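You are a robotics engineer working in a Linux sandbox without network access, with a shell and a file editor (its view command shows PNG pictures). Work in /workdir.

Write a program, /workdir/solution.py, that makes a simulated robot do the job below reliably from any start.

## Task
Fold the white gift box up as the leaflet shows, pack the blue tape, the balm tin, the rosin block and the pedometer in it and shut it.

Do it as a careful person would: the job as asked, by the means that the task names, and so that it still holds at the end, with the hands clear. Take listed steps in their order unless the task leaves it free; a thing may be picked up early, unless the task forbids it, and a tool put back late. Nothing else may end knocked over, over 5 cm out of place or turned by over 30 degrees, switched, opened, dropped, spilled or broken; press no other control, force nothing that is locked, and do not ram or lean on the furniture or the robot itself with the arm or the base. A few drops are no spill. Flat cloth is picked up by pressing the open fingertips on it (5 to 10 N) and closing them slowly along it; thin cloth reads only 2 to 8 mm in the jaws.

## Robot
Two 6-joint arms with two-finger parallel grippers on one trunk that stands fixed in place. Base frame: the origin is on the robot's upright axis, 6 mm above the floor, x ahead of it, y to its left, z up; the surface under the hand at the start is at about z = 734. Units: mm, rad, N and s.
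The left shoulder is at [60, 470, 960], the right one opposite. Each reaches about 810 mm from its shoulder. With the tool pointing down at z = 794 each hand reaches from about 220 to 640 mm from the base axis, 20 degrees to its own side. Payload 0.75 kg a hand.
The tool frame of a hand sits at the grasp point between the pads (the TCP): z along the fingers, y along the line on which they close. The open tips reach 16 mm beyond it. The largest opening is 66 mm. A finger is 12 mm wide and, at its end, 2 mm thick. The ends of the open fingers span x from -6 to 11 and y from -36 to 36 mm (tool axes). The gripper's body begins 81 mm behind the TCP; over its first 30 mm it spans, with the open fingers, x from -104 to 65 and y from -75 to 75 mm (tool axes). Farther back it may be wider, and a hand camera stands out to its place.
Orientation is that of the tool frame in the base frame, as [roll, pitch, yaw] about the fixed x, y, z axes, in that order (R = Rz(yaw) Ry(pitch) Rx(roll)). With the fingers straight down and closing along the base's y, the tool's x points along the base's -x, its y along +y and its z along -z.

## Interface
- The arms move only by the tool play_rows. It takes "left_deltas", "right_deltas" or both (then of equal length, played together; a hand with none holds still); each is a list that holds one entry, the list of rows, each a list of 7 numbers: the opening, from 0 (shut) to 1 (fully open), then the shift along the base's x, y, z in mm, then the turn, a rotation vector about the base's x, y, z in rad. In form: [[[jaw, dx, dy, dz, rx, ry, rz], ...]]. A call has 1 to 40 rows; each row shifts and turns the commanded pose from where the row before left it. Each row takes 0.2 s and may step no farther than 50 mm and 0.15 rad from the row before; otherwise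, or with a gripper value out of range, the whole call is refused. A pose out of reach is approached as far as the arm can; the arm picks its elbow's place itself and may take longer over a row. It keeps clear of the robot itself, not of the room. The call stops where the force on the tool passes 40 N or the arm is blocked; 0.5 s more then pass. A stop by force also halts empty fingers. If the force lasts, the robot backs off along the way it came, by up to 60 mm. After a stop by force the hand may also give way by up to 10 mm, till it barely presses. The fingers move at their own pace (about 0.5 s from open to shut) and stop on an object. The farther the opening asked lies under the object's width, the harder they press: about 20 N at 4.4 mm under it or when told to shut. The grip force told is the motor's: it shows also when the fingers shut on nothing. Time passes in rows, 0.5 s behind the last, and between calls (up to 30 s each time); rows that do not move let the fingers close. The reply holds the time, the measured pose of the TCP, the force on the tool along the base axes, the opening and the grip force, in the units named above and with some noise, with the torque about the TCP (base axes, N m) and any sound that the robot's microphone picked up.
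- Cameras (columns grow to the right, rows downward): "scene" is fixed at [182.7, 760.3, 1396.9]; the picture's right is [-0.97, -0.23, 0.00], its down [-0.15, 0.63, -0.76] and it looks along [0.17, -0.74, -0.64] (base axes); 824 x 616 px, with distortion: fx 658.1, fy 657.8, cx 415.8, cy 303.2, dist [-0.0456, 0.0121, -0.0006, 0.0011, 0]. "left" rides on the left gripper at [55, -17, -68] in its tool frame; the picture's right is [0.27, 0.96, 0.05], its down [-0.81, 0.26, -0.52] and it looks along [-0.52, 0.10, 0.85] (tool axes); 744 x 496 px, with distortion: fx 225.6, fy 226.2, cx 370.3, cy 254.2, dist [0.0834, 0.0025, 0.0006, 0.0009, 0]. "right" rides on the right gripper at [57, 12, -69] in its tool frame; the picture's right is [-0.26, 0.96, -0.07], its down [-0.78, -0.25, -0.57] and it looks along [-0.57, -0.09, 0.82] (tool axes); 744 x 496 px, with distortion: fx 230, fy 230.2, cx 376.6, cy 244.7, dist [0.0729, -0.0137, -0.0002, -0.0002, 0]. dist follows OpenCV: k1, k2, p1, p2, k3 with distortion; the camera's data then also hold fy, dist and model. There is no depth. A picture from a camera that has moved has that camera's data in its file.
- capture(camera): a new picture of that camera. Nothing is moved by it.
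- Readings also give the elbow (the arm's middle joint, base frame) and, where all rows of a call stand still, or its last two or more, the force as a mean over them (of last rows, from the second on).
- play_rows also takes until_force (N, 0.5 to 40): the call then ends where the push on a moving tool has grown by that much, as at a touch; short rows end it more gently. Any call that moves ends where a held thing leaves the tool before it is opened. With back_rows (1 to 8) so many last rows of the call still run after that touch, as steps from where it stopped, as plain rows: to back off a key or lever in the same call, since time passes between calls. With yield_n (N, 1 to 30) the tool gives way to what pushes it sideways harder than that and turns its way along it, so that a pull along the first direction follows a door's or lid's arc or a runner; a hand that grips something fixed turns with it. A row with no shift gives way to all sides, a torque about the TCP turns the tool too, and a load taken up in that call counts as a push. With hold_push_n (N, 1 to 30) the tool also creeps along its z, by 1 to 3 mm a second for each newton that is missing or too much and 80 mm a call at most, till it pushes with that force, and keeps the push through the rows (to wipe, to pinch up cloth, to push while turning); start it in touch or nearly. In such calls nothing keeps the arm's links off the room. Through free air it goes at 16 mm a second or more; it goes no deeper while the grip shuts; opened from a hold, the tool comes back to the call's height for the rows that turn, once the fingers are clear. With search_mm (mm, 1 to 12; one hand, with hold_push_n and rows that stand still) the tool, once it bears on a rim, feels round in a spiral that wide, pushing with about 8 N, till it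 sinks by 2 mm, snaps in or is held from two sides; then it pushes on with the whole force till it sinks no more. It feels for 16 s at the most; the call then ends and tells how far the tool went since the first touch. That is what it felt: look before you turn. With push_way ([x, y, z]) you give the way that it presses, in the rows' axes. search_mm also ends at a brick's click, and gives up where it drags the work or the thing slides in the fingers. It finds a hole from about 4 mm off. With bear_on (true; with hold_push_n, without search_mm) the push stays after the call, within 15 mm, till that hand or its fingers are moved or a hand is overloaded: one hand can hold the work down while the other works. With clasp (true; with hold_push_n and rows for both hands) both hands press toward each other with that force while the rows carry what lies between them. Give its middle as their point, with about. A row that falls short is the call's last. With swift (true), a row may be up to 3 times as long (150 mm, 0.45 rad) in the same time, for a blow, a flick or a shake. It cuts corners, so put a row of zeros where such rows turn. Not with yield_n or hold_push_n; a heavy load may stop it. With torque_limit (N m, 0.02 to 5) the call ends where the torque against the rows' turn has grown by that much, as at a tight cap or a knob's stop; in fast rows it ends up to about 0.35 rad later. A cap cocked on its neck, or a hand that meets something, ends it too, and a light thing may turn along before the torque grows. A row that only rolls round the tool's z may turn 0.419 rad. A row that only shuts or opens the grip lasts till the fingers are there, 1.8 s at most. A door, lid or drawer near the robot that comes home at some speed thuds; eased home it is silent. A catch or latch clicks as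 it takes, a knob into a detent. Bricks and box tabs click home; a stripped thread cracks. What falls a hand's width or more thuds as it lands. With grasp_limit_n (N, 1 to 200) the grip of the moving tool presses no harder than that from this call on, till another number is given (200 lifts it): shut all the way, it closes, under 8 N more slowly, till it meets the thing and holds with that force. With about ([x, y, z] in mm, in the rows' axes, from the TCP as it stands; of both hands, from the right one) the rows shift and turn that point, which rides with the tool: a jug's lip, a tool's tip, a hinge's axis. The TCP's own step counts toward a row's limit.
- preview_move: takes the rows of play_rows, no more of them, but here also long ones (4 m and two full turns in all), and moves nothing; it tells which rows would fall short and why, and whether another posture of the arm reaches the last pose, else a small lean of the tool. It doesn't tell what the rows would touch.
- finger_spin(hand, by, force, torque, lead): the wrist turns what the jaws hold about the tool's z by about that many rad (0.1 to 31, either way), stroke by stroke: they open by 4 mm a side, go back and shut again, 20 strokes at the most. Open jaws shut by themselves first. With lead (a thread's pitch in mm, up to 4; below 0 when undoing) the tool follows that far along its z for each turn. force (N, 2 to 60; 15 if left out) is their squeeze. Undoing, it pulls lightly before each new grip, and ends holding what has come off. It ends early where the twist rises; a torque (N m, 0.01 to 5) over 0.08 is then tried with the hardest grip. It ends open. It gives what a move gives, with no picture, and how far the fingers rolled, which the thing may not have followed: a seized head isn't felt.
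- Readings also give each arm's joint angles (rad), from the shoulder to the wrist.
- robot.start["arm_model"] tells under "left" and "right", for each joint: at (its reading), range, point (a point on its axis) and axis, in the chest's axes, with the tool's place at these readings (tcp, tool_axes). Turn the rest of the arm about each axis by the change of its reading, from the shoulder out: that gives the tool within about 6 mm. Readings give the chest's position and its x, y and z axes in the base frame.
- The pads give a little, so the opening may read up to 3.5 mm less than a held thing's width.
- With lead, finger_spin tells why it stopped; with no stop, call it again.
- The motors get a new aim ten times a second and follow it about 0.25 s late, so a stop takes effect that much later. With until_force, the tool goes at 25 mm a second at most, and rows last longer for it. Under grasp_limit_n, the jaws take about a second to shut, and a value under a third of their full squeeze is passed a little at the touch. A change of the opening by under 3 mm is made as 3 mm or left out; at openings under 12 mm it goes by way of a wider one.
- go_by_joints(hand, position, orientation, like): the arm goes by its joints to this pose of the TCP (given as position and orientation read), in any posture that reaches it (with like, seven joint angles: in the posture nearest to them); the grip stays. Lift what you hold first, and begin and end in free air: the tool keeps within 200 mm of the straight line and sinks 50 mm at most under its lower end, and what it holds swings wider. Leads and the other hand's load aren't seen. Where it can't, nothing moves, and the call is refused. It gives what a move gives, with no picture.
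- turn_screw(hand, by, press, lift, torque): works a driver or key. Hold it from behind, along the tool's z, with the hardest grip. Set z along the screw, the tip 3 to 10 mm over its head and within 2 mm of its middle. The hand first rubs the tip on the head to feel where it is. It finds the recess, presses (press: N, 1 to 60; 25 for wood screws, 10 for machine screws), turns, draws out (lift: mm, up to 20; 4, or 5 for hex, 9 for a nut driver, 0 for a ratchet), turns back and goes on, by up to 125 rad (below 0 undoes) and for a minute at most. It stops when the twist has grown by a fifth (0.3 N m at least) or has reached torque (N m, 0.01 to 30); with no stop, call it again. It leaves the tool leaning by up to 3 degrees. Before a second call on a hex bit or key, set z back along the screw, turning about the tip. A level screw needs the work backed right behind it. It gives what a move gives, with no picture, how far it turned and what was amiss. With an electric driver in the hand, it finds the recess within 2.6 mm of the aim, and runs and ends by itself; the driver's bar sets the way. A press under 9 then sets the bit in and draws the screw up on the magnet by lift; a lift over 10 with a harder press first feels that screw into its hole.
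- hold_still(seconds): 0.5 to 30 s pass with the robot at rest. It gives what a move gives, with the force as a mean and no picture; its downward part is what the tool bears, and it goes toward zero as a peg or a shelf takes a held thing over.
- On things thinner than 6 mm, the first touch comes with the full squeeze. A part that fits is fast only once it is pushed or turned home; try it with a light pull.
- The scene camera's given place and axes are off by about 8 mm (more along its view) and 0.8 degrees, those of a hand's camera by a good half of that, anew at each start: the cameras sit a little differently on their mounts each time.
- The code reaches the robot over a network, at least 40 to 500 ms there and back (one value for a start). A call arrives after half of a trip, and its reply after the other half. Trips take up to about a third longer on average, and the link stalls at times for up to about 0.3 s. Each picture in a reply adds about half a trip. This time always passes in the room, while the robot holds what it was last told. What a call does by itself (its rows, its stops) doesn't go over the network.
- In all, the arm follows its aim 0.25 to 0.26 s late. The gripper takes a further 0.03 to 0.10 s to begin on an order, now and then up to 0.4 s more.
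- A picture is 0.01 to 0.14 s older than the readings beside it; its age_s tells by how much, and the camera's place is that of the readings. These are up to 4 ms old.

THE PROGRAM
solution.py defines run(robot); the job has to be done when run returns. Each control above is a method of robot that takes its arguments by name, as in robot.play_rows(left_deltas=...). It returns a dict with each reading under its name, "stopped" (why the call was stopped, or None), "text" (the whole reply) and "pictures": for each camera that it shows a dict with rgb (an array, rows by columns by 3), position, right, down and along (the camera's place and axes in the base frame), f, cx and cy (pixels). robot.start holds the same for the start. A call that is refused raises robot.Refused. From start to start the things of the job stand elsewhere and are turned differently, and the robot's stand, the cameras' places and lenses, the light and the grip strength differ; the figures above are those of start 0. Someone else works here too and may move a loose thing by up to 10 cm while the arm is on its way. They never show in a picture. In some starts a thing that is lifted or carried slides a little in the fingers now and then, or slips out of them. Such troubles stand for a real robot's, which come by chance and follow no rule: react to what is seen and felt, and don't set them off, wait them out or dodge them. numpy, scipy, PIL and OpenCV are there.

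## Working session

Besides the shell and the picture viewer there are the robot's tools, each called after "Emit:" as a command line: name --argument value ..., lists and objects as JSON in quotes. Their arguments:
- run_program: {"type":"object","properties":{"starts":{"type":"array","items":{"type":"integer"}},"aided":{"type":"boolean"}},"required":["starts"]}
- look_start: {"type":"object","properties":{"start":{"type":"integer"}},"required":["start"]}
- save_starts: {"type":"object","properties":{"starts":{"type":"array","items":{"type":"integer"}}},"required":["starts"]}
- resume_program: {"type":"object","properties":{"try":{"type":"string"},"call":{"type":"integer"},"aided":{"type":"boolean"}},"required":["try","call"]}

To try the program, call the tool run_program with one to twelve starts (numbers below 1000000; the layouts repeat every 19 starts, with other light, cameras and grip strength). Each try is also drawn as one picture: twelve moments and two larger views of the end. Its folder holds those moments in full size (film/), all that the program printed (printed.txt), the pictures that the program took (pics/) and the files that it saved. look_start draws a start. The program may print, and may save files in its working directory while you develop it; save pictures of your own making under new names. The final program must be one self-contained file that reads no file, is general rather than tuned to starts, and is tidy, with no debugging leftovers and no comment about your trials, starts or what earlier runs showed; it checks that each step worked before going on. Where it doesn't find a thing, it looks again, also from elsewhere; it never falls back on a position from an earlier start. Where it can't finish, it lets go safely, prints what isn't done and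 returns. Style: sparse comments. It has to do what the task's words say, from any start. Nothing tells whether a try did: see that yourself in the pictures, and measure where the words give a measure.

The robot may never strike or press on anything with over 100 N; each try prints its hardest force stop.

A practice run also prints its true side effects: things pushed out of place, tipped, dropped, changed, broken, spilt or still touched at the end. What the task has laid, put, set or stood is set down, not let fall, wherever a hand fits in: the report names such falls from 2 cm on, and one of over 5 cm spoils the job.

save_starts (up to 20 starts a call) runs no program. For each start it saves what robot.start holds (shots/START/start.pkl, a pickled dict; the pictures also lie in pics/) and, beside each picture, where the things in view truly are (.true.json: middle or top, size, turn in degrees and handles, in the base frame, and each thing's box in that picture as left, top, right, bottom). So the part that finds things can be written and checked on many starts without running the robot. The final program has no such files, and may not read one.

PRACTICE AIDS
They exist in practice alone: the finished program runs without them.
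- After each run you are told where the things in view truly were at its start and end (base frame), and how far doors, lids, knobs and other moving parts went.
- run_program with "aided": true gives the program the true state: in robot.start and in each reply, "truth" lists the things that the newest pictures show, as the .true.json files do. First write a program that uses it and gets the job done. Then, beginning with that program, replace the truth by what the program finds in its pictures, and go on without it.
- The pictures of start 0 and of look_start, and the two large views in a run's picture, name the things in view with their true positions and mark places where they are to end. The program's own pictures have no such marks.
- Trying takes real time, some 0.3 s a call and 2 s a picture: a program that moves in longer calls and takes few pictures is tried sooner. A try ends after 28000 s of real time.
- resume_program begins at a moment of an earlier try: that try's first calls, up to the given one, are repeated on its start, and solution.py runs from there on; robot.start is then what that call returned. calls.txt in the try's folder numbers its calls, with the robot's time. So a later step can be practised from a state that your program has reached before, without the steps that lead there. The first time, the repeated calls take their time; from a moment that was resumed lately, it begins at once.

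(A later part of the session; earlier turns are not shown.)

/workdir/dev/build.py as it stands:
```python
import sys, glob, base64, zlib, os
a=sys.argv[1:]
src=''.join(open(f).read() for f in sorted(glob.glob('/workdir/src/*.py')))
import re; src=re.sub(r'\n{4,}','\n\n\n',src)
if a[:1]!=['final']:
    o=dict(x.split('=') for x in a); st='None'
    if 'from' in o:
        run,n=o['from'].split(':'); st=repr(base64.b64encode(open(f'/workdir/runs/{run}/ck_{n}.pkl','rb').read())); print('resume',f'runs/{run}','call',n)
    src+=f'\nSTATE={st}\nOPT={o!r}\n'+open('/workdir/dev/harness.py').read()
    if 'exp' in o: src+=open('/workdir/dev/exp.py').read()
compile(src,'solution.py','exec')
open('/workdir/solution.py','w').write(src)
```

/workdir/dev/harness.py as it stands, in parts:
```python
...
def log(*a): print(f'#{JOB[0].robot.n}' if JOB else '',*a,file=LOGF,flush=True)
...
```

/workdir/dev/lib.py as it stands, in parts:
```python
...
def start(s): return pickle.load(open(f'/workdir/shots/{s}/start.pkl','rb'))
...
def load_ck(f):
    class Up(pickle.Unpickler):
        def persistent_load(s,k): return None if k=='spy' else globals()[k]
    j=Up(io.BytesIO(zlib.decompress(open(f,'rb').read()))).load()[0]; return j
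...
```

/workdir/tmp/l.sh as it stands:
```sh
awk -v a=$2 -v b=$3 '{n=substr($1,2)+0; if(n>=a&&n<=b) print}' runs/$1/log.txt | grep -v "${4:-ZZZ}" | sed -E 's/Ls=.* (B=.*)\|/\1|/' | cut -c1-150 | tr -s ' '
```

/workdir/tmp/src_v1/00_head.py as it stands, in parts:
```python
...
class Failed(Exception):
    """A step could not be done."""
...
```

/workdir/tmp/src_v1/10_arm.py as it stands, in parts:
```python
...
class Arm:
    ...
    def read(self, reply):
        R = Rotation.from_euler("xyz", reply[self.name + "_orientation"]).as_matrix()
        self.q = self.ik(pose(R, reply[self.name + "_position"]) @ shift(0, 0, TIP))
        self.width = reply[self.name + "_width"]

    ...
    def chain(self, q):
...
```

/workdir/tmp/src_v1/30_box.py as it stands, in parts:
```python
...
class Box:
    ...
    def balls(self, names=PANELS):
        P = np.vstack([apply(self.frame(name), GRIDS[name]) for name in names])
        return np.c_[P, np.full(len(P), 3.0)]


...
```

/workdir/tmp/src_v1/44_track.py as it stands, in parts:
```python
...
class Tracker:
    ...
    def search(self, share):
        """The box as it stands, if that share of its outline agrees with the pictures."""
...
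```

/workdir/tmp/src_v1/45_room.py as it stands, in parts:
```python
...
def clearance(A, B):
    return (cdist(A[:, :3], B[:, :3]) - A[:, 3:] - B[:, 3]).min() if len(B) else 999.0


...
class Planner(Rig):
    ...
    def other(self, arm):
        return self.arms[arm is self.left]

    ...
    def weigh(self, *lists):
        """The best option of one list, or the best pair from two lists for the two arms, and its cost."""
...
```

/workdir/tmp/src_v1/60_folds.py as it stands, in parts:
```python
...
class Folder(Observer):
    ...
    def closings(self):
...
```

```bash
cd /workdir && cat > dev/exp.py <<'E'

def peek(job):
    r=job.robot.capture(camera='scene'); job.robot.capture(camera='left'); job.robot.capture(camera='right')
    print(job.robot.start['text'][:900]); raise Failed('peek')
E
python3 dev/build.py from=089_start217:720 exp=peek; sed -n 715,720p runs/089_start217/calls.txt; cat > tmp/s29.py <<'E'
exec(open('/workdir/dev/lib.py').read())
j=load_ck('/workdir/runs/089_start217/ck_727.pkl'); (o,t),c=j.weigh(*j.closings()); a=j.left
bases=np.array([np.r_[arm.shoulder - Z * 90, 135] for arm in j.arms])
for q,s in zip(o.q,o.stops):
    B=balls(a,q,s[1]); d=cdist(B[:,:3],bases[:1,:3])[:,0]-135-B[:,3]
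    print(s[0][:3,3],q.round(2),'wrist',a.chain(q)[2][3],'base',d.min().round(),B[d.argmin()],'table',((B[:,2]-B[:,3]-j.ground)[B[:,3]>15]).min().round(),'leaflet',round(clearance(B,j.things)))
print(a.shoulder)
E
python3 tmp/s29.py
```

```text
resume runs/089_start217 call 720
715 1859.6 s play_rows
716 1861.2 s play_rows
717 1869.6 s play_rows
718 1870.6 s play_rows
719 1872.4 s play_rows
720 1873.2 s go_by_joints
[334.2 310.4 771.3] [ 0.1  0.7  2.4 -1.6  1.2  1.6] wrist [296.  504.5 842.9] base 65.0 [295.6 509.7 845.2  40. ] table -12.0 leaflet 101
[336.3 299.8 793.9] [ 0.1  0.6  2.5 -1.6  1.2  1.5] wrist [298.  494.  865.5] base 64.0 [297.6 499.1 867.7  40. ] table 11.0 leaflet 106
[341.2 274.2 847.5] [-0.   0.4  2.5 -1.6  1.2  1.3] wrist [303.  468.3 919.2] base 73.0 [302.6 473.5 921.4  40. ] table 64.0 leaflet 125
[361.4 170.4 910.3] [-0.5  0.1  2.3 -1.5  0.7  0.6] wrist [ 325.7  340.1 1028.7] base 155.0 [ 290.5  363.1 1075.2   36. ] table 157.0 leaflet 164
[371.6 117.7 881.2] [-0.6  0.2  2.1 -1.3  0.5  0.3] wrist [ 337.9  268.5 1023.1] base 181.0 [ 271.2  323.4 1110.4   36. ] table 144.0 leaflet 154
[375.1  99.5 841. ] [-0.7  0.4  2.  -1.2  0.4  0.2] wrist [343.7 233.9 999.3] base 188.0 [ 251.   317.7 1132.8   36. ] table 117.0 leaflet 138
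[377.8  85.7 831.6] [-0.8  0.4  1.9 -0.8  0.4 -0.2] wrist [ 349.2  201.9 1004.3] base 198.0 [ 255.6  296.1 1130.1   36. ] table 120.0 leaflet 137
[379.7  76.  823.7] [-0.8  0.5  1.8 -0.5  0.5 -0.5] wrist [ 354.3  172.5 1008.7] base 204.0 [ 226.8  308.2 1164.8   36. ] table 124.0 leaflet 135
[381.   69.3 814.1] [-0.8  0.5  1.7 -0.3  0.6 -0.7] wrist [ 358.9  145.2 1009.2] base 207.0 [ 231.7  291.1 1156.    36. ] table 125.0 leaflet 133
[376.6  92.  808.3] [-0.8  0.5  1.6 -0.1  0.7 -0.9] wrist [ 360.5  136.4 1014.1] base 209.0 [ 232.1  286.7 1155.3   36. ] table 134.0 leaflet 134
[376.8  90.7 804.4] [-0.8  0.5  1.8 -0.4  0.5 -0.6] wrist [354.6 170.2 998.1] base 203.0 [ 230.4  303.7 1158.5   36. ] table 114.0 leaflet 129
[377.2  88.5 800.4] [-0.8  0.5  1.9 -1.   0.4 -0. ] wrist [348.8 203.6 974. ] base 191.0 [ 263.2  290.2 1110.5   36. ] table 90.0 leaflet 122
[ 60.2 470.1 960.2]
```

```bash
cd /workdir && cat > tmp/s30.py <<'E'
import sys,re
for run in sys.argv[1:]:
    C=[l.split() for l in open(f'/workdir/runs/{run}/calls.txt')]; t=0; s=''; out=[]; start=1
    for i,c in enumerate(C):
        d=float(c[1])-t; t=float(c[1]); k=c[3]
        s+={'capture':'C','go_by_joints':'.','play_rows':'p' if d<6 else 'P'}.get(k) or f'<{d:.0f}>'
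        if s.endswith('CC'): out.append(f'{start}:'+s); s=''; start=i+2
    print(run); print('\n'.join(re.sub(r'([pP]\.?){2,4}CC$','',o) for o in out[1:]))
E
python3 tmp/s30.py 088_start217 088_start218 088_start219 | cut -c1-110; for f in runs/0{79,85,89}_*/log.txt; do grep -A6 "#### pack" $f | grep -m1 -o "see.* B=[0-9]* lid=[0-9]*" | grep -o "B=.*"; done | tr '\n' ' '
```

```text
088_start217
68:
72:pCpppppPpp.
90:pPCpCPpCpCpCPpCpCpCPCpCpCPpCPCPppppppp.pppppppp
144:PCppppppCpppppPPpp
170:PCpppCpppppppPPpp
195:PCpppppppppppp.
217:PCpppCppPp<10>P
237:PCpppppppp.
255:PCpppppppp.
273:PCppppCppPp<10>Pp.
295:PCpppCpPp<6>
313:PCppppCppppPp<6>
335:PCpppCppp<6>
353:PCppPpCpp<6>p.
372:PCppPpCpppp<4>pp.pp
396:PCpppCpPPpPppp.
418:PCpppCppPpppppppppp
445:PCpppp
458:
462:PCppPpCpPp<6>P.
482:PCppPpCpPp<6>P.
502:PpCppppppppPp<11>Pp.p
527:PCpppp
540:
544:PCppPpCpppPpp<8>pp
568:PCpppCpppppPpp<8>pp
593:PCppPpCppppPpp<8>Pp
618:pC
624:pCpCpppppPpppppppp.pCPC
651:pCpCppppppppp.pC
671:pCpCpppppppppp.pC
692:pCpCppppppppp.pCpC
714:pCpppp
727:pCppPpPPppppppp<16>
088_start218
100:pPCpppP
114:PCpppppppppp.
134:pPCPpCPCPpCpCPCppCpCPCpCPCpCPpCPCPppppppppp.pppppppp
193:PCpppCpppppPPpp
216:PCpppCppppppPPpp
240:PCppppppCppPp<11>P
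263:PCppppPpCppppPp<11>Pp.
289:PCpppCpPp<6>
307:PCpppppCpPp<6>P
328:PCpppCppp<6>
346:PCppPpCpp<6>P.
365:PCppPpCpppp<4>pp.pp
389:PCppppCppPP.ppPppp.
415:PCpppCpPppppppppppp
442:PCpppp
455:
459:pCpppppPpCpppPp<6>P.
484:PCpppppPpCpPp<6>P.
507:PppCppppppppppPP<11>Pp.p
535:PCpppp
548:
552:PCppppCpppppPpp<8>pp
578:PCppPCpppPpp<8>pp
601:PCpppppPCpppPPp<8>Pp
627:pCpC
635:pCPCpppppPpppppp.pC
658:pCpCppppppppppppppp.pC
684:pCpCpCppppppppppppp.pC
710:pCPCppppPpppp.pC
730:pCpppppp
745:pCpppppppPpp.pC
764:pCpppPPPppppppp<16>
088_start219
89:PCpppppPppp.
108:pPCPpCpCPpCpCPpCPCpCpCPCpCPpCPCPpppppppp.pppppppp
164:pCppPCpppppPPpp
187:PCppppCppppppPPpp
212:PCpppppppppp.
232:PCpppCpPp<11>P
251:PCppppCpPp<11>P
271:PCpppCpPp<6>
289:PCpppCpppPp<6>P
310:PCppppppCpp<6>
330:PCpppCpp<6>
347:PCppppCppppppp<4>pp.pp
374:PCpppCpppPPpPppp.
398:PCppppCpPppPpp.
420:PCpppPCpPpppppp
443:PCppppppp
459:
463:pCppPpCpPp<6>P.
483:PCppPpCpPp<6>P.
503:PppCppppppppppPP<11>Pp.p
531:PCpppp
544:
548:PCpppPCpppPpp<8>pp
572:PCppPCppppPpp<8>pp
596:pCpppp
609:pCppPpCppppPPp<8>Pp
634:pCPC
642:PCpppp
655:pCpCpppppPppppppp.PC
679:pCpCPCppppppppppppp.pC
705:pCpCpppppppppp.pC
726:pCpCppppppppppppp.pC
750:pCpppp
763:pCpppppPpp.pC
780:pCpppPpPPpppppppp<16>
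B=27 lid=11 B=24 lid=11 B=27 lid=11 B=24 lid=11 B=28 lid=12 B=25 lid=12 B=27 lid=11 B=28 lid=11 B=24 lid=11 B=19 lid=10 B=24 lid=11 B=26 lid=11 B=20 lid=11 B=21 lid=11 B=22 lid=11 B=26 lid=11 B=25 lid=11 B=23 lid=11 B=16 lid=10 B=26 lid=11 B=26 lid=12 
```

```bash
cd /workdir && for r in 217 218 219; do n=$(grep "= roll_front" runs/089_start$r/log.txt | head -1 | cut -c2-4); sh tmp/l.sh 089_start$r $((n)) $((n+20)) | grep "r(\|====\|\[" | cut -c1-170; done; cat > solution.py <<'E'
def run(robot):
    print(robot.start['text'][:1500])
    for c in ('left','right','scene'): robot.capture(camera=c)
E
```

```text
#385 see (365,107,8) Ls=88 Rs=86 Lf=85 Rf=83 Lb=-14 Rb=-10 F=22 | err [ 1.5 -1.3] 0.2 q 557 154 603
#385 ===== roll_front cost 0.92 | r j1 0.08 room 38 [-90,12] | l j4 0.36 room 73 [(0,60),0,(20,-50)] | apart 21
#387 glance (365,106,8) Ls=88 Rs=86 Lf=85 Rf=83 Lb=-15 Rb=-10 F=22 | err [ 1.2 -0.7] 0.4 q 328 92 349
#391 glance (365,106,8) Ls=88 Rs=86 Lf=85 Rf=83 Lb=-15 Rb=-10 F=22 | err [-0. 0.8] 0.5 q 76 50 84
#392 l(1,56,4.0)e(-1,2,1)w0F(0,-2,-22)20 r(-0,-195,31.2)e(-0,1,-1)w0F(-2,-3,3)12
#393 l(1,57,3.7)e(-1,3,0)w0F(0,-3,-22)23 r(-1,-98,86.5)e(-1,-22,79)w0F(-58,188,-157)16
#394 l(1,57,3.7)e(-1,4,0)w0F(0,-4,-23)25 r(2,-71,12.8)e(2,5,5)w31F(1,1,-5)25
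#395 l(2,58,3.6)e(-1,4,0)w0F(-0,-6,-24)23 r(3,-77,12.9)e(3,-1,6)w17F(1,5,-6)38
#396 l(-1,56,3.9)e(-3,3,1)w0F(1,-4,-23)23 r(-2,-83,12.6)e(-2,-0,-0)w9F(3,-4,-6)36
#397 l(-3,55,4.0)e(-5,1,1)w0F(2,-0,-21)21 r(-6,-85,12.4)e(-6,-2,-0)w8F(4,-3,-8)34
#398 l(-3,54,3.9)e(-6,0,1)w0F(2,0,-21)21 r(-7,-86,11.9)e(-7,-3,-0)w9F(7,-5,-8)19
#399 l(-3,54,4.0)e(-6,0,1)w0F(2,1,-21)23 r(-7,-85,11.6)e(-7,-2,-0)w8F(4,-5,-7)37
#400 l(-4,54,4.0)e(-6,0,1)w0F(2,1,-20)21 r(-8,-86,11.5)e(-8,-3,-0)w9F(7,-6,-7)21
#400 [ heard: click, click ]
#401 l(-2,55,3.7)e(-4,1,0)w0F(2,-1,-22)25 r(-3,-84,10.8)e(-3,-1,2)w8F(4,3,-4)18
#402 l(-2,55,3.8)e(-4,1,1)w0F(2,-1,-22)25 r(-1,-82,8.7)e(-1,1,-1)w30F(1,-1,0)23
#403 l(-2,55,3.8)e(-4,1,1)w0F(2,-1,-22)27 r(-0,-83,75.6)e(-0,0,-1)w30F(1,1,0)8
 [391.2 96.4 0.1]]
 [391.2 96.4 0.1]]
#389 see (367,97,7) Ls=87 Rs=85 Lf=85 Rf=84 Lb=-13 Rb=-6 F=21 lid=-2 | err [3.5 0.9] 0.1 q 425 186 477
#389 ===== roll_front cost 0.81 | r j1 0.10 room 38 [-90,12] | l j4 0.39 room 73 [(0,60),0,(20,-50)] | apart 20
#391 glance (367,97,7) Ls=87 Rs=85 Lf=85 Rf=84 Lb=-13 Rb=-6 F=21 | err [3.3 0.7] 0.2 q 259 98 283
#396 glance (367,97,7) Ls=87 Rs=85 Lf=85 Rf=84 Lb=-13 Rb=-6 F=21 lid=-2 | err [3.6 1.1] 0.1 q 109 44 114
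#397 l(2,55,3.1)e(1,1,-0)w0F(-1,-2,-19)23 r(-1,-196,31.4)e(-1,-0,-0)w0F(-3,-2,1)11
#398 l(2,56,3.0)e(1,2,-0)w0F(-1,-4,-21)24 r(-1,-100,86.1)e(-1,-24,79)w0F(-78,155,-156)16
#399 l(2,56,3.0)e(1,2,-0)w0F(-1,-5,-21)24 r(2,-73,13.8)e(2,3,6)w30F(-0,2,-5)30
#400 l(3,59,2.9)e(2,5,-0)w0F(-2,-9,-23)27 r(5,-80,13.4)e(5,-4,6)w9F(-3,6,-6)16
#401 l(-0,56,3.1)e(-2,2,-0)w0F(0,-1,-20)19 r(-4,-84,13.5)e(-4,-0,0)w9F(2,-5,-5)33
#402 l(-2,55,3.3)e(-3,1,0)w0F(1,1,-19)21 r(-7,-84,13.0)e(-7,-1,-1)w8F(4,-4,-7)36
#403 l(-2,54,3.2)e(-3,0,-0)w0F(1,1,-19)20 r(-8,-86,12.9)e(-8,-3,-0)w9F(6,-6,-7)17
#404 l(-2,54,3.2)e(-3,0,-0)w0F(1,1,-19)23 r(-8,-86,12.3)e(-8,-2,-1)w8F(5,-5,-8)39
#405 l(-2,54,3.1)e(-4,-0,-0)w0F(2,2,-19)19 r(-9,-86,12.1)e(-9,-3,-0)w9F(6,-7,-6)18
#405 [ heard: click, click ]
#406 l(-1,56,2.9)e(-2,2,-0)w0F(1,-1,-20)24 r(-4,-84,11.5)e(-4,-1,3)w8F(3,1,-3)18
#407 l(-1,56,3.0)e(-2,2,-0)w0F(1,-1,-20)25 r(-0,-85,11.6)e(-0,-2,2)w30F(1,0,-1)8
#408 l(-1,56,3.0)e(-2,2,-0)w0F(1,-1,-20)24 r(1,-86,75.0)e(1,-2,-2)w30F(-2,1,2)8
 [382.3 88.5 0.1]]
 [382.3 88.5 0.1]]
#375 see (357,71,10) Ls=89 Rs=87 Lf=86 Rf=86 Lb=-17 Rb=-13 F=20 Lw=2 | err [1.2 0.8] 0.2 q 596 184 648
#375 ===== roll_front cost 0.40 | r j1 0.10 room 40 [-90,0] | l j4 0.47 room 73 [(0,60),0,(20,-50)] | apart 21
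#377 glance (358,71,10) Ls=89 Rs=87 Lf=86 Rf=86 Lb=-18 Rb=-13 F=20 | err [0.9 0.5] 0.2 q 295 84 320
#382 glance (357,71,10) Ls=89 Rs=87 Lf=86 Rf=86 Lb=-18 Rb=-13 F=20 | err [2. 1.] 0.0 q 109 61 119
#383 l(0,54,3.2)e(0,0,-0)w0F(-1,3,-17)26 r(-1,-197,29.3)e(-1,-0,-1)w0F(-1,-2,2)13
#384 l(0,54,3.2)e(0,0,-0)w0F(-1,3,-17)25 r(-0,-196,29.4)e(-0,1,-1)w0F(0,-2,2)13
#385 l(1,54,3.2)e(0,0,-0)w0F(-1,3,-17)26 r(1,-95,87.8)e(1,-19,80)w0F(-91,-92,-74)15
#386 l(1,54,3.2)e(0,1,-0)w0F(-1,3,-17)24 r(4,-73,12.6)e(4,3,5)w30F(-3,2,-4)30
#387 l(1,56,3.3)e(1,2,0)w0F(-1,0,-18)27 r(6,-81,12.4)e(6,-5,5)w9F(-3,6,-5)21
#388 l(-1,54,3.3)e(-2,-0,0)w0F(-0,4,-16)22 r(-2,-84,12.7)e(-2,-1,0)w9F(1,-5,-5)25
#389 l(-3,53,3.3)e(-3,-1,0)w0F(1,6,-15)21 r(-5,-85,12.0)e(-5,-2,-1)w8F(2,-5,-5)34
#390 l(-3,53,3.3)e(-4,-1,0)w0F(1,7,-15)23 r(-6,-86,11.8)e(-6,-3,-0)w9F(3,-6,-5)14
#391 l(-3,53,3.3)e(-4,-1,0)w0F(1,7,-15)21 r(-6,-85,11.3)e(-6,-2,-0)w8F(3,-5,-6)32
#392 l(-4,53,3.3)e(-4,-1,0)w0F(1,7,-15)21 r(-6,-86,11.5)e(-6,-3,0)w9F(5,-7,-6)19
#392 [ heard: click, click ]
#393 l(-2,54,3.1)e(-2,-0,-0)w0F(0,5,-16)25 r(-2,-84,10.9)e(-2,-1,2)w8F(2,1,-2)20
#394 l(-2,54,3.2)e(-3,-0,-0)w0F(1,6,-16)25 r(0,-84,10.7)e(0,-1,1)w30F(-0,0,-0)20
#395 l(-2,54,3.2)e(-3,-0,-0)w0F(1,6,-16)24 r(-0,-85,77.2)e(-0,-2,0)w30F(-0,0,0)8
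```

```bash
cd /workdir && cat > tmp/s31.py <<'E'
import glob,re,numpy as np
rows=[]; other={}
for f in sorted(glob.glob('/workdir/runs/0[789]*/log.txt')):
    L=open(f).read().splitlines(); cur=None; box=None; name=None
    for l in L:
        m=re.search(r'(see|glance) \((\d+),(-?\d+),(-?\d+)\)',l)
        if m: box=np.array(m.groups()[1:],float)
        m=re.search(r'===== (\w+)',l)
        if m:
            name=m[1]; cur=None
            if name=='roll_front' and f[14:17]>='079': cur=[f[14:26],box,re.search(r'\[(-?\d+,-?\d+)\]',l)[1],[]]; rows.append(cur)
        m=re.search(r' r\(.*\)(\d+)$',l)
        if m and cur: cur[3].append(int(m[1]))
        if f[14:17]>='079':
            for h,v in re.findall(r' ([lr])\(\S+\)(\d+)',l): other.setdefault((name,h),{}).setdefault(f,[]).append(int(v))
o=[]
for r,b,opt,F in rows:
    a=np.radians(b[2]); p=b[:2]+83*np.array([np.sin(a),-np.cos(a)]); o.append((round(np.hypot(p[0]-60,p[1]+470)),r[-3:],b.astype(int).tolist(),opt,sorted(F)[-3:]))
for x in sorted(o): print(*x)
for k,v in other.items(): print(k,sorted(max(x) for x in v.values())[-5:])
E
python3 tmp/s31.py
```

```text
547 64/ [340, 81, 2] -90,0 [21, 32, 33]
555 215 [340, 90, 3] -90,0 [28, 30, 32]
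555 219 [357, 71, 10] -90,0 [30, 32, 34]
557 57/ [355, 76, 9] -90,0 [32, 33, 33]
561 63/ [380, 64, 9] -90,0 [28, 30, 33]
562 66/ [352, 85, 8] -90,12 [14, 16, 26]
566 213 [377, 69, 11] -90,12 [19, 20, 28]
567 60/ [388, 68, 7] -90,12 [29, 31, 35]
567 66/ [356, 88, 8] -90,12 [30, 35, 35]
567 77/ [350, 91, 9] -90,12 [29, 31, 33]
567 94/ [357, 89, 7] -90,12 [31, 32, 33]
573 62/ [353, 97, 8] -90,12 [32, 32, 34]
573 71/ [368, 88, 8] -90,12 [12, 14, 26]
573 71/ [368, 88, 8] -90,12 [27, 29, 31]
573 72/ [387, 81, 2] -90,12 [28, 28, 29]
573 80/ [359, 100, 2] -90,12 [30, 31, 31]
573 91/ [385, 81, 4] -90,12 [26, 28, 30]
574 66/ [350, 101, 8] -90,12 [34, 34, 40]
574 87/ [367, 93, 5] -90,12 [34, 34, 36]
577 66/ [380, 83, 9] -90,12 [31, 34, 39]
578 81/ [386, 76, 12] -90,12 [31, 32, 32]
579 218 [367, 97, 7] -90,12 [33, 36, 39]
580 70/ [383, 80, 13] -90,12 [16, 23, 28]
580 84/ [369, 92, 11] -90,12 [29, 32, 33]
582 67/ [387, 81, 12] -90,12 [28, 33, 36]
582 70/ [385, 80, 13] -90,12 [29, 31, 35]
582 86/ [394, 74, 13] -90,12 [26, 27, 33]
585 70/ [384, 84, 14] -90,12 [28, 32, 37]
585 70/ [384, 84, 14] -90,12 [29, 33, 35]
585 75/ [360, 109, 6] -90,12 [29, 31, 33]
585 92/ [390, 88, 7] -90,12 [28, 31, 32]
586 74/ [386, 87, 11] -90,12 [19, 20, 25]
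586 88/ [392, 87, 8] -90,12 [32, 33, 34]
587 217 [365, 107, 8] -90,12 [36, 37, 38]
595 90/ [377, 111, 6] -90,12 [32, 33, 35]
596 78/ [388, 99, 10] -90,12 [29, 30, 33]
('holds', 'l') [24, 24, 25, 25, 27]
('holds', 'r') [28, 29, 29, 29, 31]
('start_side', 'r') [34, 34, 35, 36, 37]
('start_side', 'l') [33, 34, 34, 34, 35]
('fold_side', 'l') [29, 29, 29, 29, 29]
('fold_side', 'r') [33, 33, 33, 33, 33]
('fold_ear', 'l') [29, 29, 30, 30, 30]
('fold_ear', 'r') [35, 36, 36, 36, 36]
('straighten_side', 'l') [27, 28, 28, 29, 29]
('straighten_side', 'r') [33, 34, 34, 35, 35]
('start_front', 'r') [27, 27, 27, 28, 29]
('start_front', 'l') [36, 36, 37, 37, 38]
('roll_front', 'l') [27, 28, 28, 28, 28]
('roll_front', 'r') [37, 38, 39, 39, 40]
('pinches', 'r') [29, 29, 30, 31, 32]
('raise_lid', 'l') [18, 18, 19, 19, 20]
('raise_lid', 'r') [26, 26, 28, 29, 35]
('bend', 'r') [35, 35, 36, 36, 37]
('bend', 'l') [22, 22, 23, 23, 23]
('transfers', 'r') [28, 28, 28, 29, 29]
('closings', 'r') [24, 24, 26, 26, 26]
('closings', 'l') [20, 21, 21, 31, 32]
('pinches', 'l') [16, 18, 22, 23, 27]
('transfers', 'l') [25]
```

```bash
cd /workdir && ls && wc -l src/* && cat src/60_folds.py
```

```text
__pycache__
dev
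old
pics
runs
shots
solution.py
src
start0
tmp
  102 src/00_head.py
  265 src/10_arm.py
  123 src/20_view.py
  114 src/30_box.py
   75 src/40_survey.py
  100 src/42_table.py
   65 src/43_goods.py
  127 src/44_track.py
  178 src/45_room.py
  209 src/50_eyes.py
  377 src/60_folds.py
  293 src/70_job.py
   14 src/80_run.py
 2042 total


# ---------------------------------------------------------------- folding

WALL = 48.1


def edge(r, angle):
    """Where the outer face of a folded panel is at r from its crease, as x and z of the crease's frame."""
    return (rot(Y * rad(angle)) @ (-r, 0, -CARD / 2))[::2]


def pad(C, x, z, jaw, out, spin, tilt, along=0):
    """The outer finger's tip at a point of a crease's frame, leaning out and tilted along the crease."""
    p = vec(x, along, z)
    return C @ turn(p, Y, -out) @ turn(p, X, -tilt) @ tool(p + X * jaw / 2, spin), abs(jaw)


def onward(start, angles):
    return [start] + [angle for angle in angles if angle > start + 4]


def sign(name):
    return 1 if "right" in name else -1


class Folder(Observer):
    """The strokes that fold the card. Each gives options for the working hand and for the one that holds the box.

    A crease springs back to about 0.6 of the angle it was bent to, so panels are bent far past their place."""

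    attempt = 0

    def holds(self, arm, spots, goals=(), **later):
        def path(spot, spin, lean):
            stops = [standing(arm, apply(T, (*spot, CARD / 2)), spin, lean) for T in (self.box.place, *goals)]
            return [above(stops[0], 60), *stops]

        card = np.vstack([self.box.balls(), self.box.folded(**later).balls()])
        return options(arm, path, spots, SPINS, LEANS, cost=lambda spot, spin, lean: (spin / 900) ** 2,
                       avoid=card[card[:, 2] > self.ground + 25], upright=0.5)

    def hover(self, option):
        other = self.other(option.arm)
        if not other.busy and clearance(option.balls, self.body(other)) < 35:
            self.park(other)
        self.goto(option.arm, *option.path()[0])
        option.arm.busy = True

    def hold(self, option, force):
        arm = option.arm
        self.hover(option)
        if not self.other(arm).busy:
            self.glance(self.other(arm))
        stop = option.path()[1]
        self.near(arm, stop[0], 10)
        self.work(arm, stop, (*stop, -Z * force))

    def stroke(self, option, holder=None):
        arm = option.arm
        if holder:
            self.hold(holder, 19)
        self.hover(option)
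        self.glance(arm)
        self.perform(option)
        if self.other(arm).busy:
            self.leave(self.other(arm))

    def perform(self, option, path=None):
        """Play an option's path. Where that fails, the hand goes back the way it came."""
        arm, path = option.arm, path or option.path()
        try:
            self.near(arm, path[1][0], 8)
            for acts, part in groupby(path[1:], callable):
                for act in part if acts else [partial(self.work, arm, *part, step=option.step)]:
                    act()
        except Failed:
            stops = [stop[:2] for stop in path if not callable(stop)]
            reached = np.argmin([np.dot(gap(arm.at, T), (1, 50)) + i / 2 for i, (T, _) in enumerate(stops)])
            self.work(arm, *stops[:max(reached, 1)][::-1], step=6)
            raise
        self.release(arm)

    def drag(self, goal):
        """Slide the open card by pressing on it with both hands, or with one where the other does not reach."""
        spots = [(0, -160), (-40, -110), (40, -110)] if self.box.angles["front"] < 4 else [(0, -30), (0, 0)]
        try:
            pair = self.choose(self.holds(self.left, [(0, 160), (0, 220), (0, 280)], goals=[goal]),
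                               self.holds(self.right, spots, goals=[goal]), limit=2)
        except Failed:
            pair = self.choose([o for arm in self.arms for o in self.holds(arm, [(0, -50), (0, -20)], goals=[goal])])
            self.park(self.other(pair[0].arm))
        paths, count = {}, int(max(gap(o.stops[1][0], o.stops[2][0])[0] for o in pair) / 5) + 2
        for option in pair:
            self.hold(option, 9)
            _, (A, _), (B, _) = option.path()
            way = unit(B[:3, 3] - A[:3, 3])
            B, force = shift(*way * 7) @ B, way * 4 - Z * 9
            paths[option.arm] = option.arm.line([(blend(A, B, t), 0, force) for t in np.linspace(0, 1, count)], 8)
        self.play(paths, False)
        for arm in paths:
            self.work(arm, arm.target)
            self.leave(arm)
        self.box.place = goal

    def pinches(self, arm, grips, motion, jaw, **traits):
        """Options that pinch an upright edge and slide the thing it belongs to."""
        def path(grip, spin, lean):
            T = grip @ pose(rot(Y * rad(lean)) @ rot(Z * rad(spin)))
            return [above((T, jaw), 50), (T, jaw), partial(self.grip, arm, 0), (T, 0), (motion @ T, 0),
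                    partial(self.grip, arm, jaw), above((motion @ T, jaw), 55)]

        return options(arm, path, grips, (0, 180), (0, -20, 20), step=6, **traits)

    def carry(self, goal):
        """Slide the box by its double front wall, or by its near side where that is out of reach."""
        def by(grip, cost):
            return [option for arm in self.arms[::-1] for option in self.pinches(
                arm, [self.box.place @ grip], goal @ inv(self.box.place), 36, cost=lambda *_: cost)]

        self.stroke(*self.choose(by(tool((0, -83, 28)), 0) + by(tool((-81.5, -20, 28), 90), 1)))
        self.box.place = goal

    def start_side(self, arm, name):
        """Pin a flat side and lift the rest of the blank by its far edge."""
        other = "left side" if name == "right side" else "right side"
        flat = other == "right side"

        def path(spin, tilt):
            C = self.box.crease(name) @ pose(rot(Z * np.pi))
            x, z = edge(WALL, self.box.angles[other]) + (-163, CARD / 2)
            inward, start = C[:3, 0], deg(np.arctan2(z, -x))
            below = z if flat else 0.8 * z
            down = pad(C, x - 4, z - below - CARD / 2 * flat, OPEN, 6, spin, tilt)
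            arc = [pad(C, *edge(np.hypot(x, z), start + t) - (0, below), 58, 6, spin, tilt)[0]
                   for t in (0, 1, 3, 6, 10, 15, 20, 26, 34, 41, 30, 20)]
            off = shift(*inward * -8) @ arc[-1], OPEN
            return [above(down, 60), down, (*down, -Z * 4 * flat),
                    partial(self.work, arm, (arc[0], 30, inward * 5 - Z * 3 * flat), step=30,
                            grasp_limit_n=5 + 3 * self.attempt),
                    partial(self.grip, arm, 30), *[(T, 30, inward * 5 + Z * 2) for T in arc[1:]],
                    partial(self.work, arm, off, grasp_limit_n=200), above(off, 40)]

        tilts = (0, -15, 15, -25, 25) if self.box.angles[other] > 8 else (0,)
        return (options(arm, path, (90, -90), tilts, step=3, upright=2),
                self.holds(self.other(arm), [(sign(name) * 89, 0)]))

    def side_options(self, arm, name, path):
        spots = product((0, -20 * sign(name)), (-20 * sign(name), -40 * sign(name)))
        return options(arm, path, (90, -90), (0, -15, -30, -40), (0, -25), step=3), self.holds(self.other(arm), spots)

    def fold_side(self, arm, name):
        def path(*posture):
            C, start = self.box.crease(name), self.box.angles[name]

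            def at(t, off=0):
                if t > 90:
                    return pad(C, *edge(WALL - 10, t), 50, 0, *posture)
                (x, z), out = edge(WALL, t), np.interp(t, (60, 90), (12, 0))
                below = min(z + 1 + 6 * np.sin(rad(posture[1])), 10)
                return pad(C, x + below * np.tan(rad(out)) - off, z - below, 50, out, *posture)

            fold = [(*at(t), C[:3, 0] * 6 * max(np.sin(rad(t)), t < 90) + Z * 3.6 * np.cos(rad(t)))
                    for t in onward(start, (25, 35, 45, 60, 75, 90, 105, 120, 135, 145, 152, 160))]
            return [above(at(start, 6), 60), at(start, 6), *fold, partial(self.dwell, 10),
                    *map(at, (140, 120, 100, 80, 70)), above(at(70), 45)]

        return self.side_options(arm, name, path)

    def straighten_side(self, arm, name):
        def path(*posture):
            C = self.box.crease(name)
            start, end = (pad(C, edge(WALL, t)[0], 34, 40, 0, *posture) for t in (self.box.angles[name] - 15, 96))
            return [above(start, 40), start, (*end, C[:3, 0] * (3 + 2 * self.attempt)), partial(self.dwell, 5),
                    start, above(start, 40)]

        return self.side_options(arm, name, path)

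    def fold_ear(self, arm, name):
        s, f = sign(name), -1 if "front" in name else 1

        def path(spin, tilt, early):
            def at(t):
                cos, sin = np.cos(rad(t)), np.sin(rad(t))
                p = s * (82.5 + 1.5 * cos - 48 * sin), f * (83 + 48 * cos + 7 * sin), 11
                lean = s * np.interp(t, (80, 145), (4, -15)), f * tilt * np.interp(t, (-10, 60), (early, 1))
                return self.box.place @ tool(p, spin, lean) @ shift(0, 18 * s * np.sign(spin), 0), 36

            fold = [at(t) for t in onward(self.box.angles[name] - 18, (-10, 0, *range(15, 136, 15), 145))]
            return [above(fold[0], 55), *fold, partial(self.dwell, 5), *map(at, (120, 95, 70, 60)), above(at(60), 60)]

        return (options(arm, path, (90, -90), (17, 25, 35), (0, 1), upright=0,
                        cost=lambda spin, tilt, early: ((tilt - 25) / 30) ** 2),
                self.holds(self.other(arm), [(0, 0), (0, -f * 20), (0, -f * 40)]))

    def on_side(self, grip, spin, lean, tipped=0, jaw=0):
        """The fingers at a point of a side wall, with the box tipped over its front crease."""
        return self.box.place @ tool(apply(turn(crease("front")[:3, 3], X, tipped), grip), spin, (0, lean)), jaw

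    def start_front(self, arm, name):
        """Pin the flat front wall, and tip the box up over that crease by one of its sides."""
        def path(grip, spin, lean):
            def at(part, jaw=0):
                return self.on_side(grip, spin, np.interp(part, (0, 1), lean), part * (45 + 5 * self.attempt), jaw)

            return [above(at(0, 30), 50), at(0, 30), partial(self.pinch, arm),
                    *[(*at(part), Z * 2) for part in (0.1, 0.25, 0.5, 0.75, 1)], partial(self.dwell, 3),
                    at(0.75), at(0.55), partial(self.leave, self.other(arm), 70),
                    at(0.25), at(0), partial(self.grip, arm, 30), above(at(0, 30), 50)]

        return (options(arm, path, [(82.5, 20, 25), (82.5, 50, 25)], (90, -90), product((20, 0), (-15, 0)), step=6,
                        upright=0, cost=lambda grip, spin, lean: (35 - np.ptp(lean)) / 100),
                self.holds(self.other(arm), [(0, -103)]))

    def roll_front(self, arm, name):
        """Raise the front wall, bend it over between the fingers, and squeeze until its tabs click."""
        def path(*posture):
            C, start = self.box.crease("front"), self.box.angles["front"] - 8
            inward = C[:3, 0]

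            def at(x, z, out, jaw):
                return pad(C, x, z, -jaw, out, *posture)

            def rock():
                clicks = self.clicks
                for i, out in enumerate((-5, 4, -5, 3, -6, 3, -6, 2, -7, 2, -8, 2, -8)):
                    if self.clicks < clicks + 2:
                        force = -inward * min(5.5 + 1.5 * i, 8) - Z * 4
                        self.work(arm, (*at(3.5, (inv(C) @ arm.at)[2, 3], out, 0), force))

            if self.box.angles["top"] < 30:
                under = at(*edge(112, start), 45, 0)
                come = above(under, 60), under
                up = [at(*edge(88, t), 45, 0) for t in onward(start, (40, 55, 70, 90))]
                over = ((15, 85, 42, 46, 2), (33, 72, 38, 58, 4),
                        (39, 54, 27, 56, 5), (38, 38, 14, 50, 6), (33, 24, 6, 41, 6))
            else:
                up = [pad(C, *edge(38, t), OPEN, 38, *posture) for t in onward(start - 5, (40, 55, 70, 90))]
                come = (up[0][0] @ shift(0, 0, -65), OPEN), up[0]
                over = (39, 56, 30, 46, 4), (38, 38, 14, 41, 6), (33, 24, 6, 36, 6)
            over += (28, 14, 0, 31, 4), (26, 6, -5, 31, 2)
            return [*come, *[(*stop, inward * 3) for stop in up],
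                    *[(*at(*stop), inward * 3 - Z * force) for *stop, force in over],
                    partial(self.grip, arm, 0, grasp_limit_n=150), rock, at(3.5, 9, 0, 0),
                    partial(self.grip, arm, 30, grasp_limit_n=200), (at(3.5, 77, 0, 0)[0], 30)]

        return (options(arm, path, (90, -90), (0, -12, 12, -24, 24), upright=1.4),
                self.holds(self.other(arm), [(0, 0), (0, 30), (0, 60)]))

    def raise_lid(self, arm, name):
        """Tip the box forward so that the other hand gets under the lid, then hold it while the lid goes up."""
        def lift(out, *posture):
            C, top = self.box.crease("back"), 120 + 8 * self.attempt

            def at(t, r=228):
                lid = self.box.folded(back=min(t, 90), lid=max(t - 90, 0)).frame("lid")
                return pad(C, *apply(inv(C) @ lid, (0, 86.6 + r, -2.5))[::2], 0, out, *posture)

            return [above(at(3, 270), 60), at(3, 270), *map(at, np.linspace(3.5, top, 10)),
                    partial(self.dwell, 10), *map(at, (105, 90, 75, 60, 45)), at(45, 275), above(at(45, 275), 60)]

        def tip(y, spin, lean, tipped=tuple, flat=tuple):
            def at(t, jaw=0):
                return self.on_side((-81.5, y, 14), spin, lean - t, t, jaw)

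            other = self.other(arm)
            return [above(at(0, 30), 55), at(0, 30), partial(self.pinch, other),
                    *map(at, (8, 16, 24 + 4 * self.attempt)), tipped, at(12), (*at(0), -Z * 7), flat,
                    at(0), partial(self.grip, other, 30), above(at(0, 30), 55)]

        return (options(self.other(arm), tip, (-20, 0), (90, -90), (-5, -15, -25), step=6, upright=0.5,
                        avoid=self.box.folded(back=90, lid=30).balls(["lid", "left wing", "flap"])),
                options(arm, lift, (35, 45), (90, -90), (0, -15, 15), step=8))

    def tip_and_lift(self, tip, lift):
        self.hover(lift)
        self.hover(tip)
        self.glance(tip.arm)
        stops = lift.path()
        self.perform(tip, tip.path(partial(self.move, lift.arm, *stops[1:3]), partial(self.perform, lift, stops[1:])))

    def bend(self, arm, name):
        """Pinch a wing or the flap and turn it about its crease, with the fingers slanted along the crease."""
        flap = name == "flap"
        top = 121 if flap else 153 + 4 * self.attempt

        def path(spin, slant):
            back = self.box.angles["back"]

            def at(t, jaw=0, out=0):
                box = self.box.folded(back=np.interp(t, (0.6 * top, top), (back, 16)) if flap else back)
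                T = pose(np.c_[-X, Z, Y], (-26, 0 if flap else -34 * sign(name), 0))
                T = T @ pose(rot(Y * rad(-slant)) @ rot(Z * rad(spin))) @ shift(0, 0, -out)
                return box.crease(name) @ turn(vec(0, 0, 0), Y, t) @ T, jaw

            start = self.box.angles[name]
            return [at(start, 36, 55), at(start, 36), partial(self.pinch, arm), *map(at, np.linspace(start, top, 11)),
                    partial(self.pinch, arm), partial(self.dwell, 7), *map(at, np.linspace(top, 0.62 * top, 4)),
                    partial(self.grip, arm, 20), at(0.62 * top, 20, 55)]

        slants = (90, 75, 105, 60, 120) if flap else [90 - sign(name) * s for s in (62, 57)]
        return (options(arm, path, (0, 180), slants, step=3, upright=0),
                self.holds(self.other(arm), [(0, 0), (0, -30)]))

    def pinch(self, arm):
        self.grip(arm, 0)
        if arm.width < 0.8:
            raise Failed("the fingers shut on nothing")

    def on_lid(self, back, lid, r, spin, tilt, off=0):
        lean = np.interp(back + lid, (40, 90, 150, 180), (70, 50, 25, 10))
        off += CARD / 2 + 6 * abs(np.sin(rad(180 - back - lid - lean)))
        p = apply(Box(np.eye(4)).folded(back=back, lid=lid).frame("lid"), (0, 134.4 + r, -off))
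        return self.box.place @ tool(p, spin, (tilt, lean)), 0

    def astride_lid(self, lid, spin, tilt, lean=35):
        """One finger on the lid, and the other behind the back wall, where it keeps the box from sliding."""
        p = (inv(self.box.place) @ self.on_lid(90, lid, 45, spin, tilt)[0])[:3, 3]
        jaw = (86 - p[1]) / np.cos(rad(35))
        return self.box.place @ tool(p, spin, (tilt, lean)) @ shift(0, jaw / 2 * np.cos(rad(spin)), 0), jaw

    def at_front(self, y, z, spin, tilt, lean):
        return self.box.place @ tool((0, y, z), spin, (tilt, -lean)), 0

    def on_flap(self, lid, flap, *posture):
        p = apply(Box(np.eye(4)).folded(back=90, lid=lid, flap=flap).frame("flap"), (0, 322.5, -CARD))
        return self.at_front(*p[1:], *posture)

    def closings(self):
        def lower(*posture):
            back, lid = self.box.angles["back"], self.box.angles["lid"]
            way = [(back + 10, lid, 150), (60, 15, 130), (75, 20, 90), (85, 25, 50), (90, 35, 45), (90, 50, 45)]
            way = way * int(lid < 30) + [(90, 64, 45)]
            return [*[self.on_lid(back, lid, way[0][2], *posture, off) for off in (50, 25)],
                    *[(*self.on_lid(*stop, *posture), -Z * 4 * (stop[1] > 30)) for stop in way],
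                    *[(*self.astride_lid(64, *posture, lean), -Z * 4) for lean in (14, 24, 35)]]

        def tuck(*posture):
            wait = self.at_front(-99, 42, *posture)
            return [above(wait, 40), wait, self.at_front(-89.5, 42, *posture), self.at_front(-108, 42, *posture),
                    self.at_front(-108, 116, *posture), self.on_flap(64, 35, *posture), self.on_flap(79, 104, *posture)]

        def tilted(spin, tilt, lean=48):
            return (tilt / 60) ** 2 + abs(lean - 48) / 25

        return (options(self.left, lower, (0, 180), (0, -15, 15, -30), cost=tilted, upright=0),
                options(self.right, tuck, (0, 180), (0, -15, 15, -30), (40, 48, 56), cost=tilted, upright=0))

    def close_lid(self, lower, tuck):
        """The left hand pushes the lid down while the right one stops the box, then tucks the flap in."""
        def press(lid, *force):
            return *self.astride_lid(lid, *lower.path.args), -vec(0, *force)

        def push(lid, flap):
            return *self.on_flap(lid, flap, *tuck.path.args), vec(0, 6, -1) * (flap > 80)

        left, right = self.arms
        self.hover(tuck)
        self.glance(right)
        stops = tuck.path()
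        self.near(right, stops[1][0])
        self.work(right, stops[2])
        self.hover(lower)
        self.work(left, *lower.path()[1:], step=5)
        tips = apply(inv(self.box.place) @ left.at, np.outer((-0.5, 0.5), Y * left.width))
        _, y, z = tips[tips[:, 1].argmin()] - (0, 86.6, WALL)
        lid = deg(np.arctan2(-y, z)) + 2
        self.work(right, *stops[3:5], push(lid, 30), step=8)
        self.work(right, *[push(lid, flap) for flap in (55, 73, 92, 114)])
        for lid in np.linspace(lid, 79, 4)[1:]:
            self.play({left: left.line([press(lid, 3, 4)], 1), right: right.line([push(lid, 114)], 3)}, False)
        self.work(right, self.at_front(-100, 72, *tuck.path.args))
        self.work(left, press(90, 0, 13))
        self.dwell(15)
        self.leave(right, 40)
        self.leave(left, 80)
```

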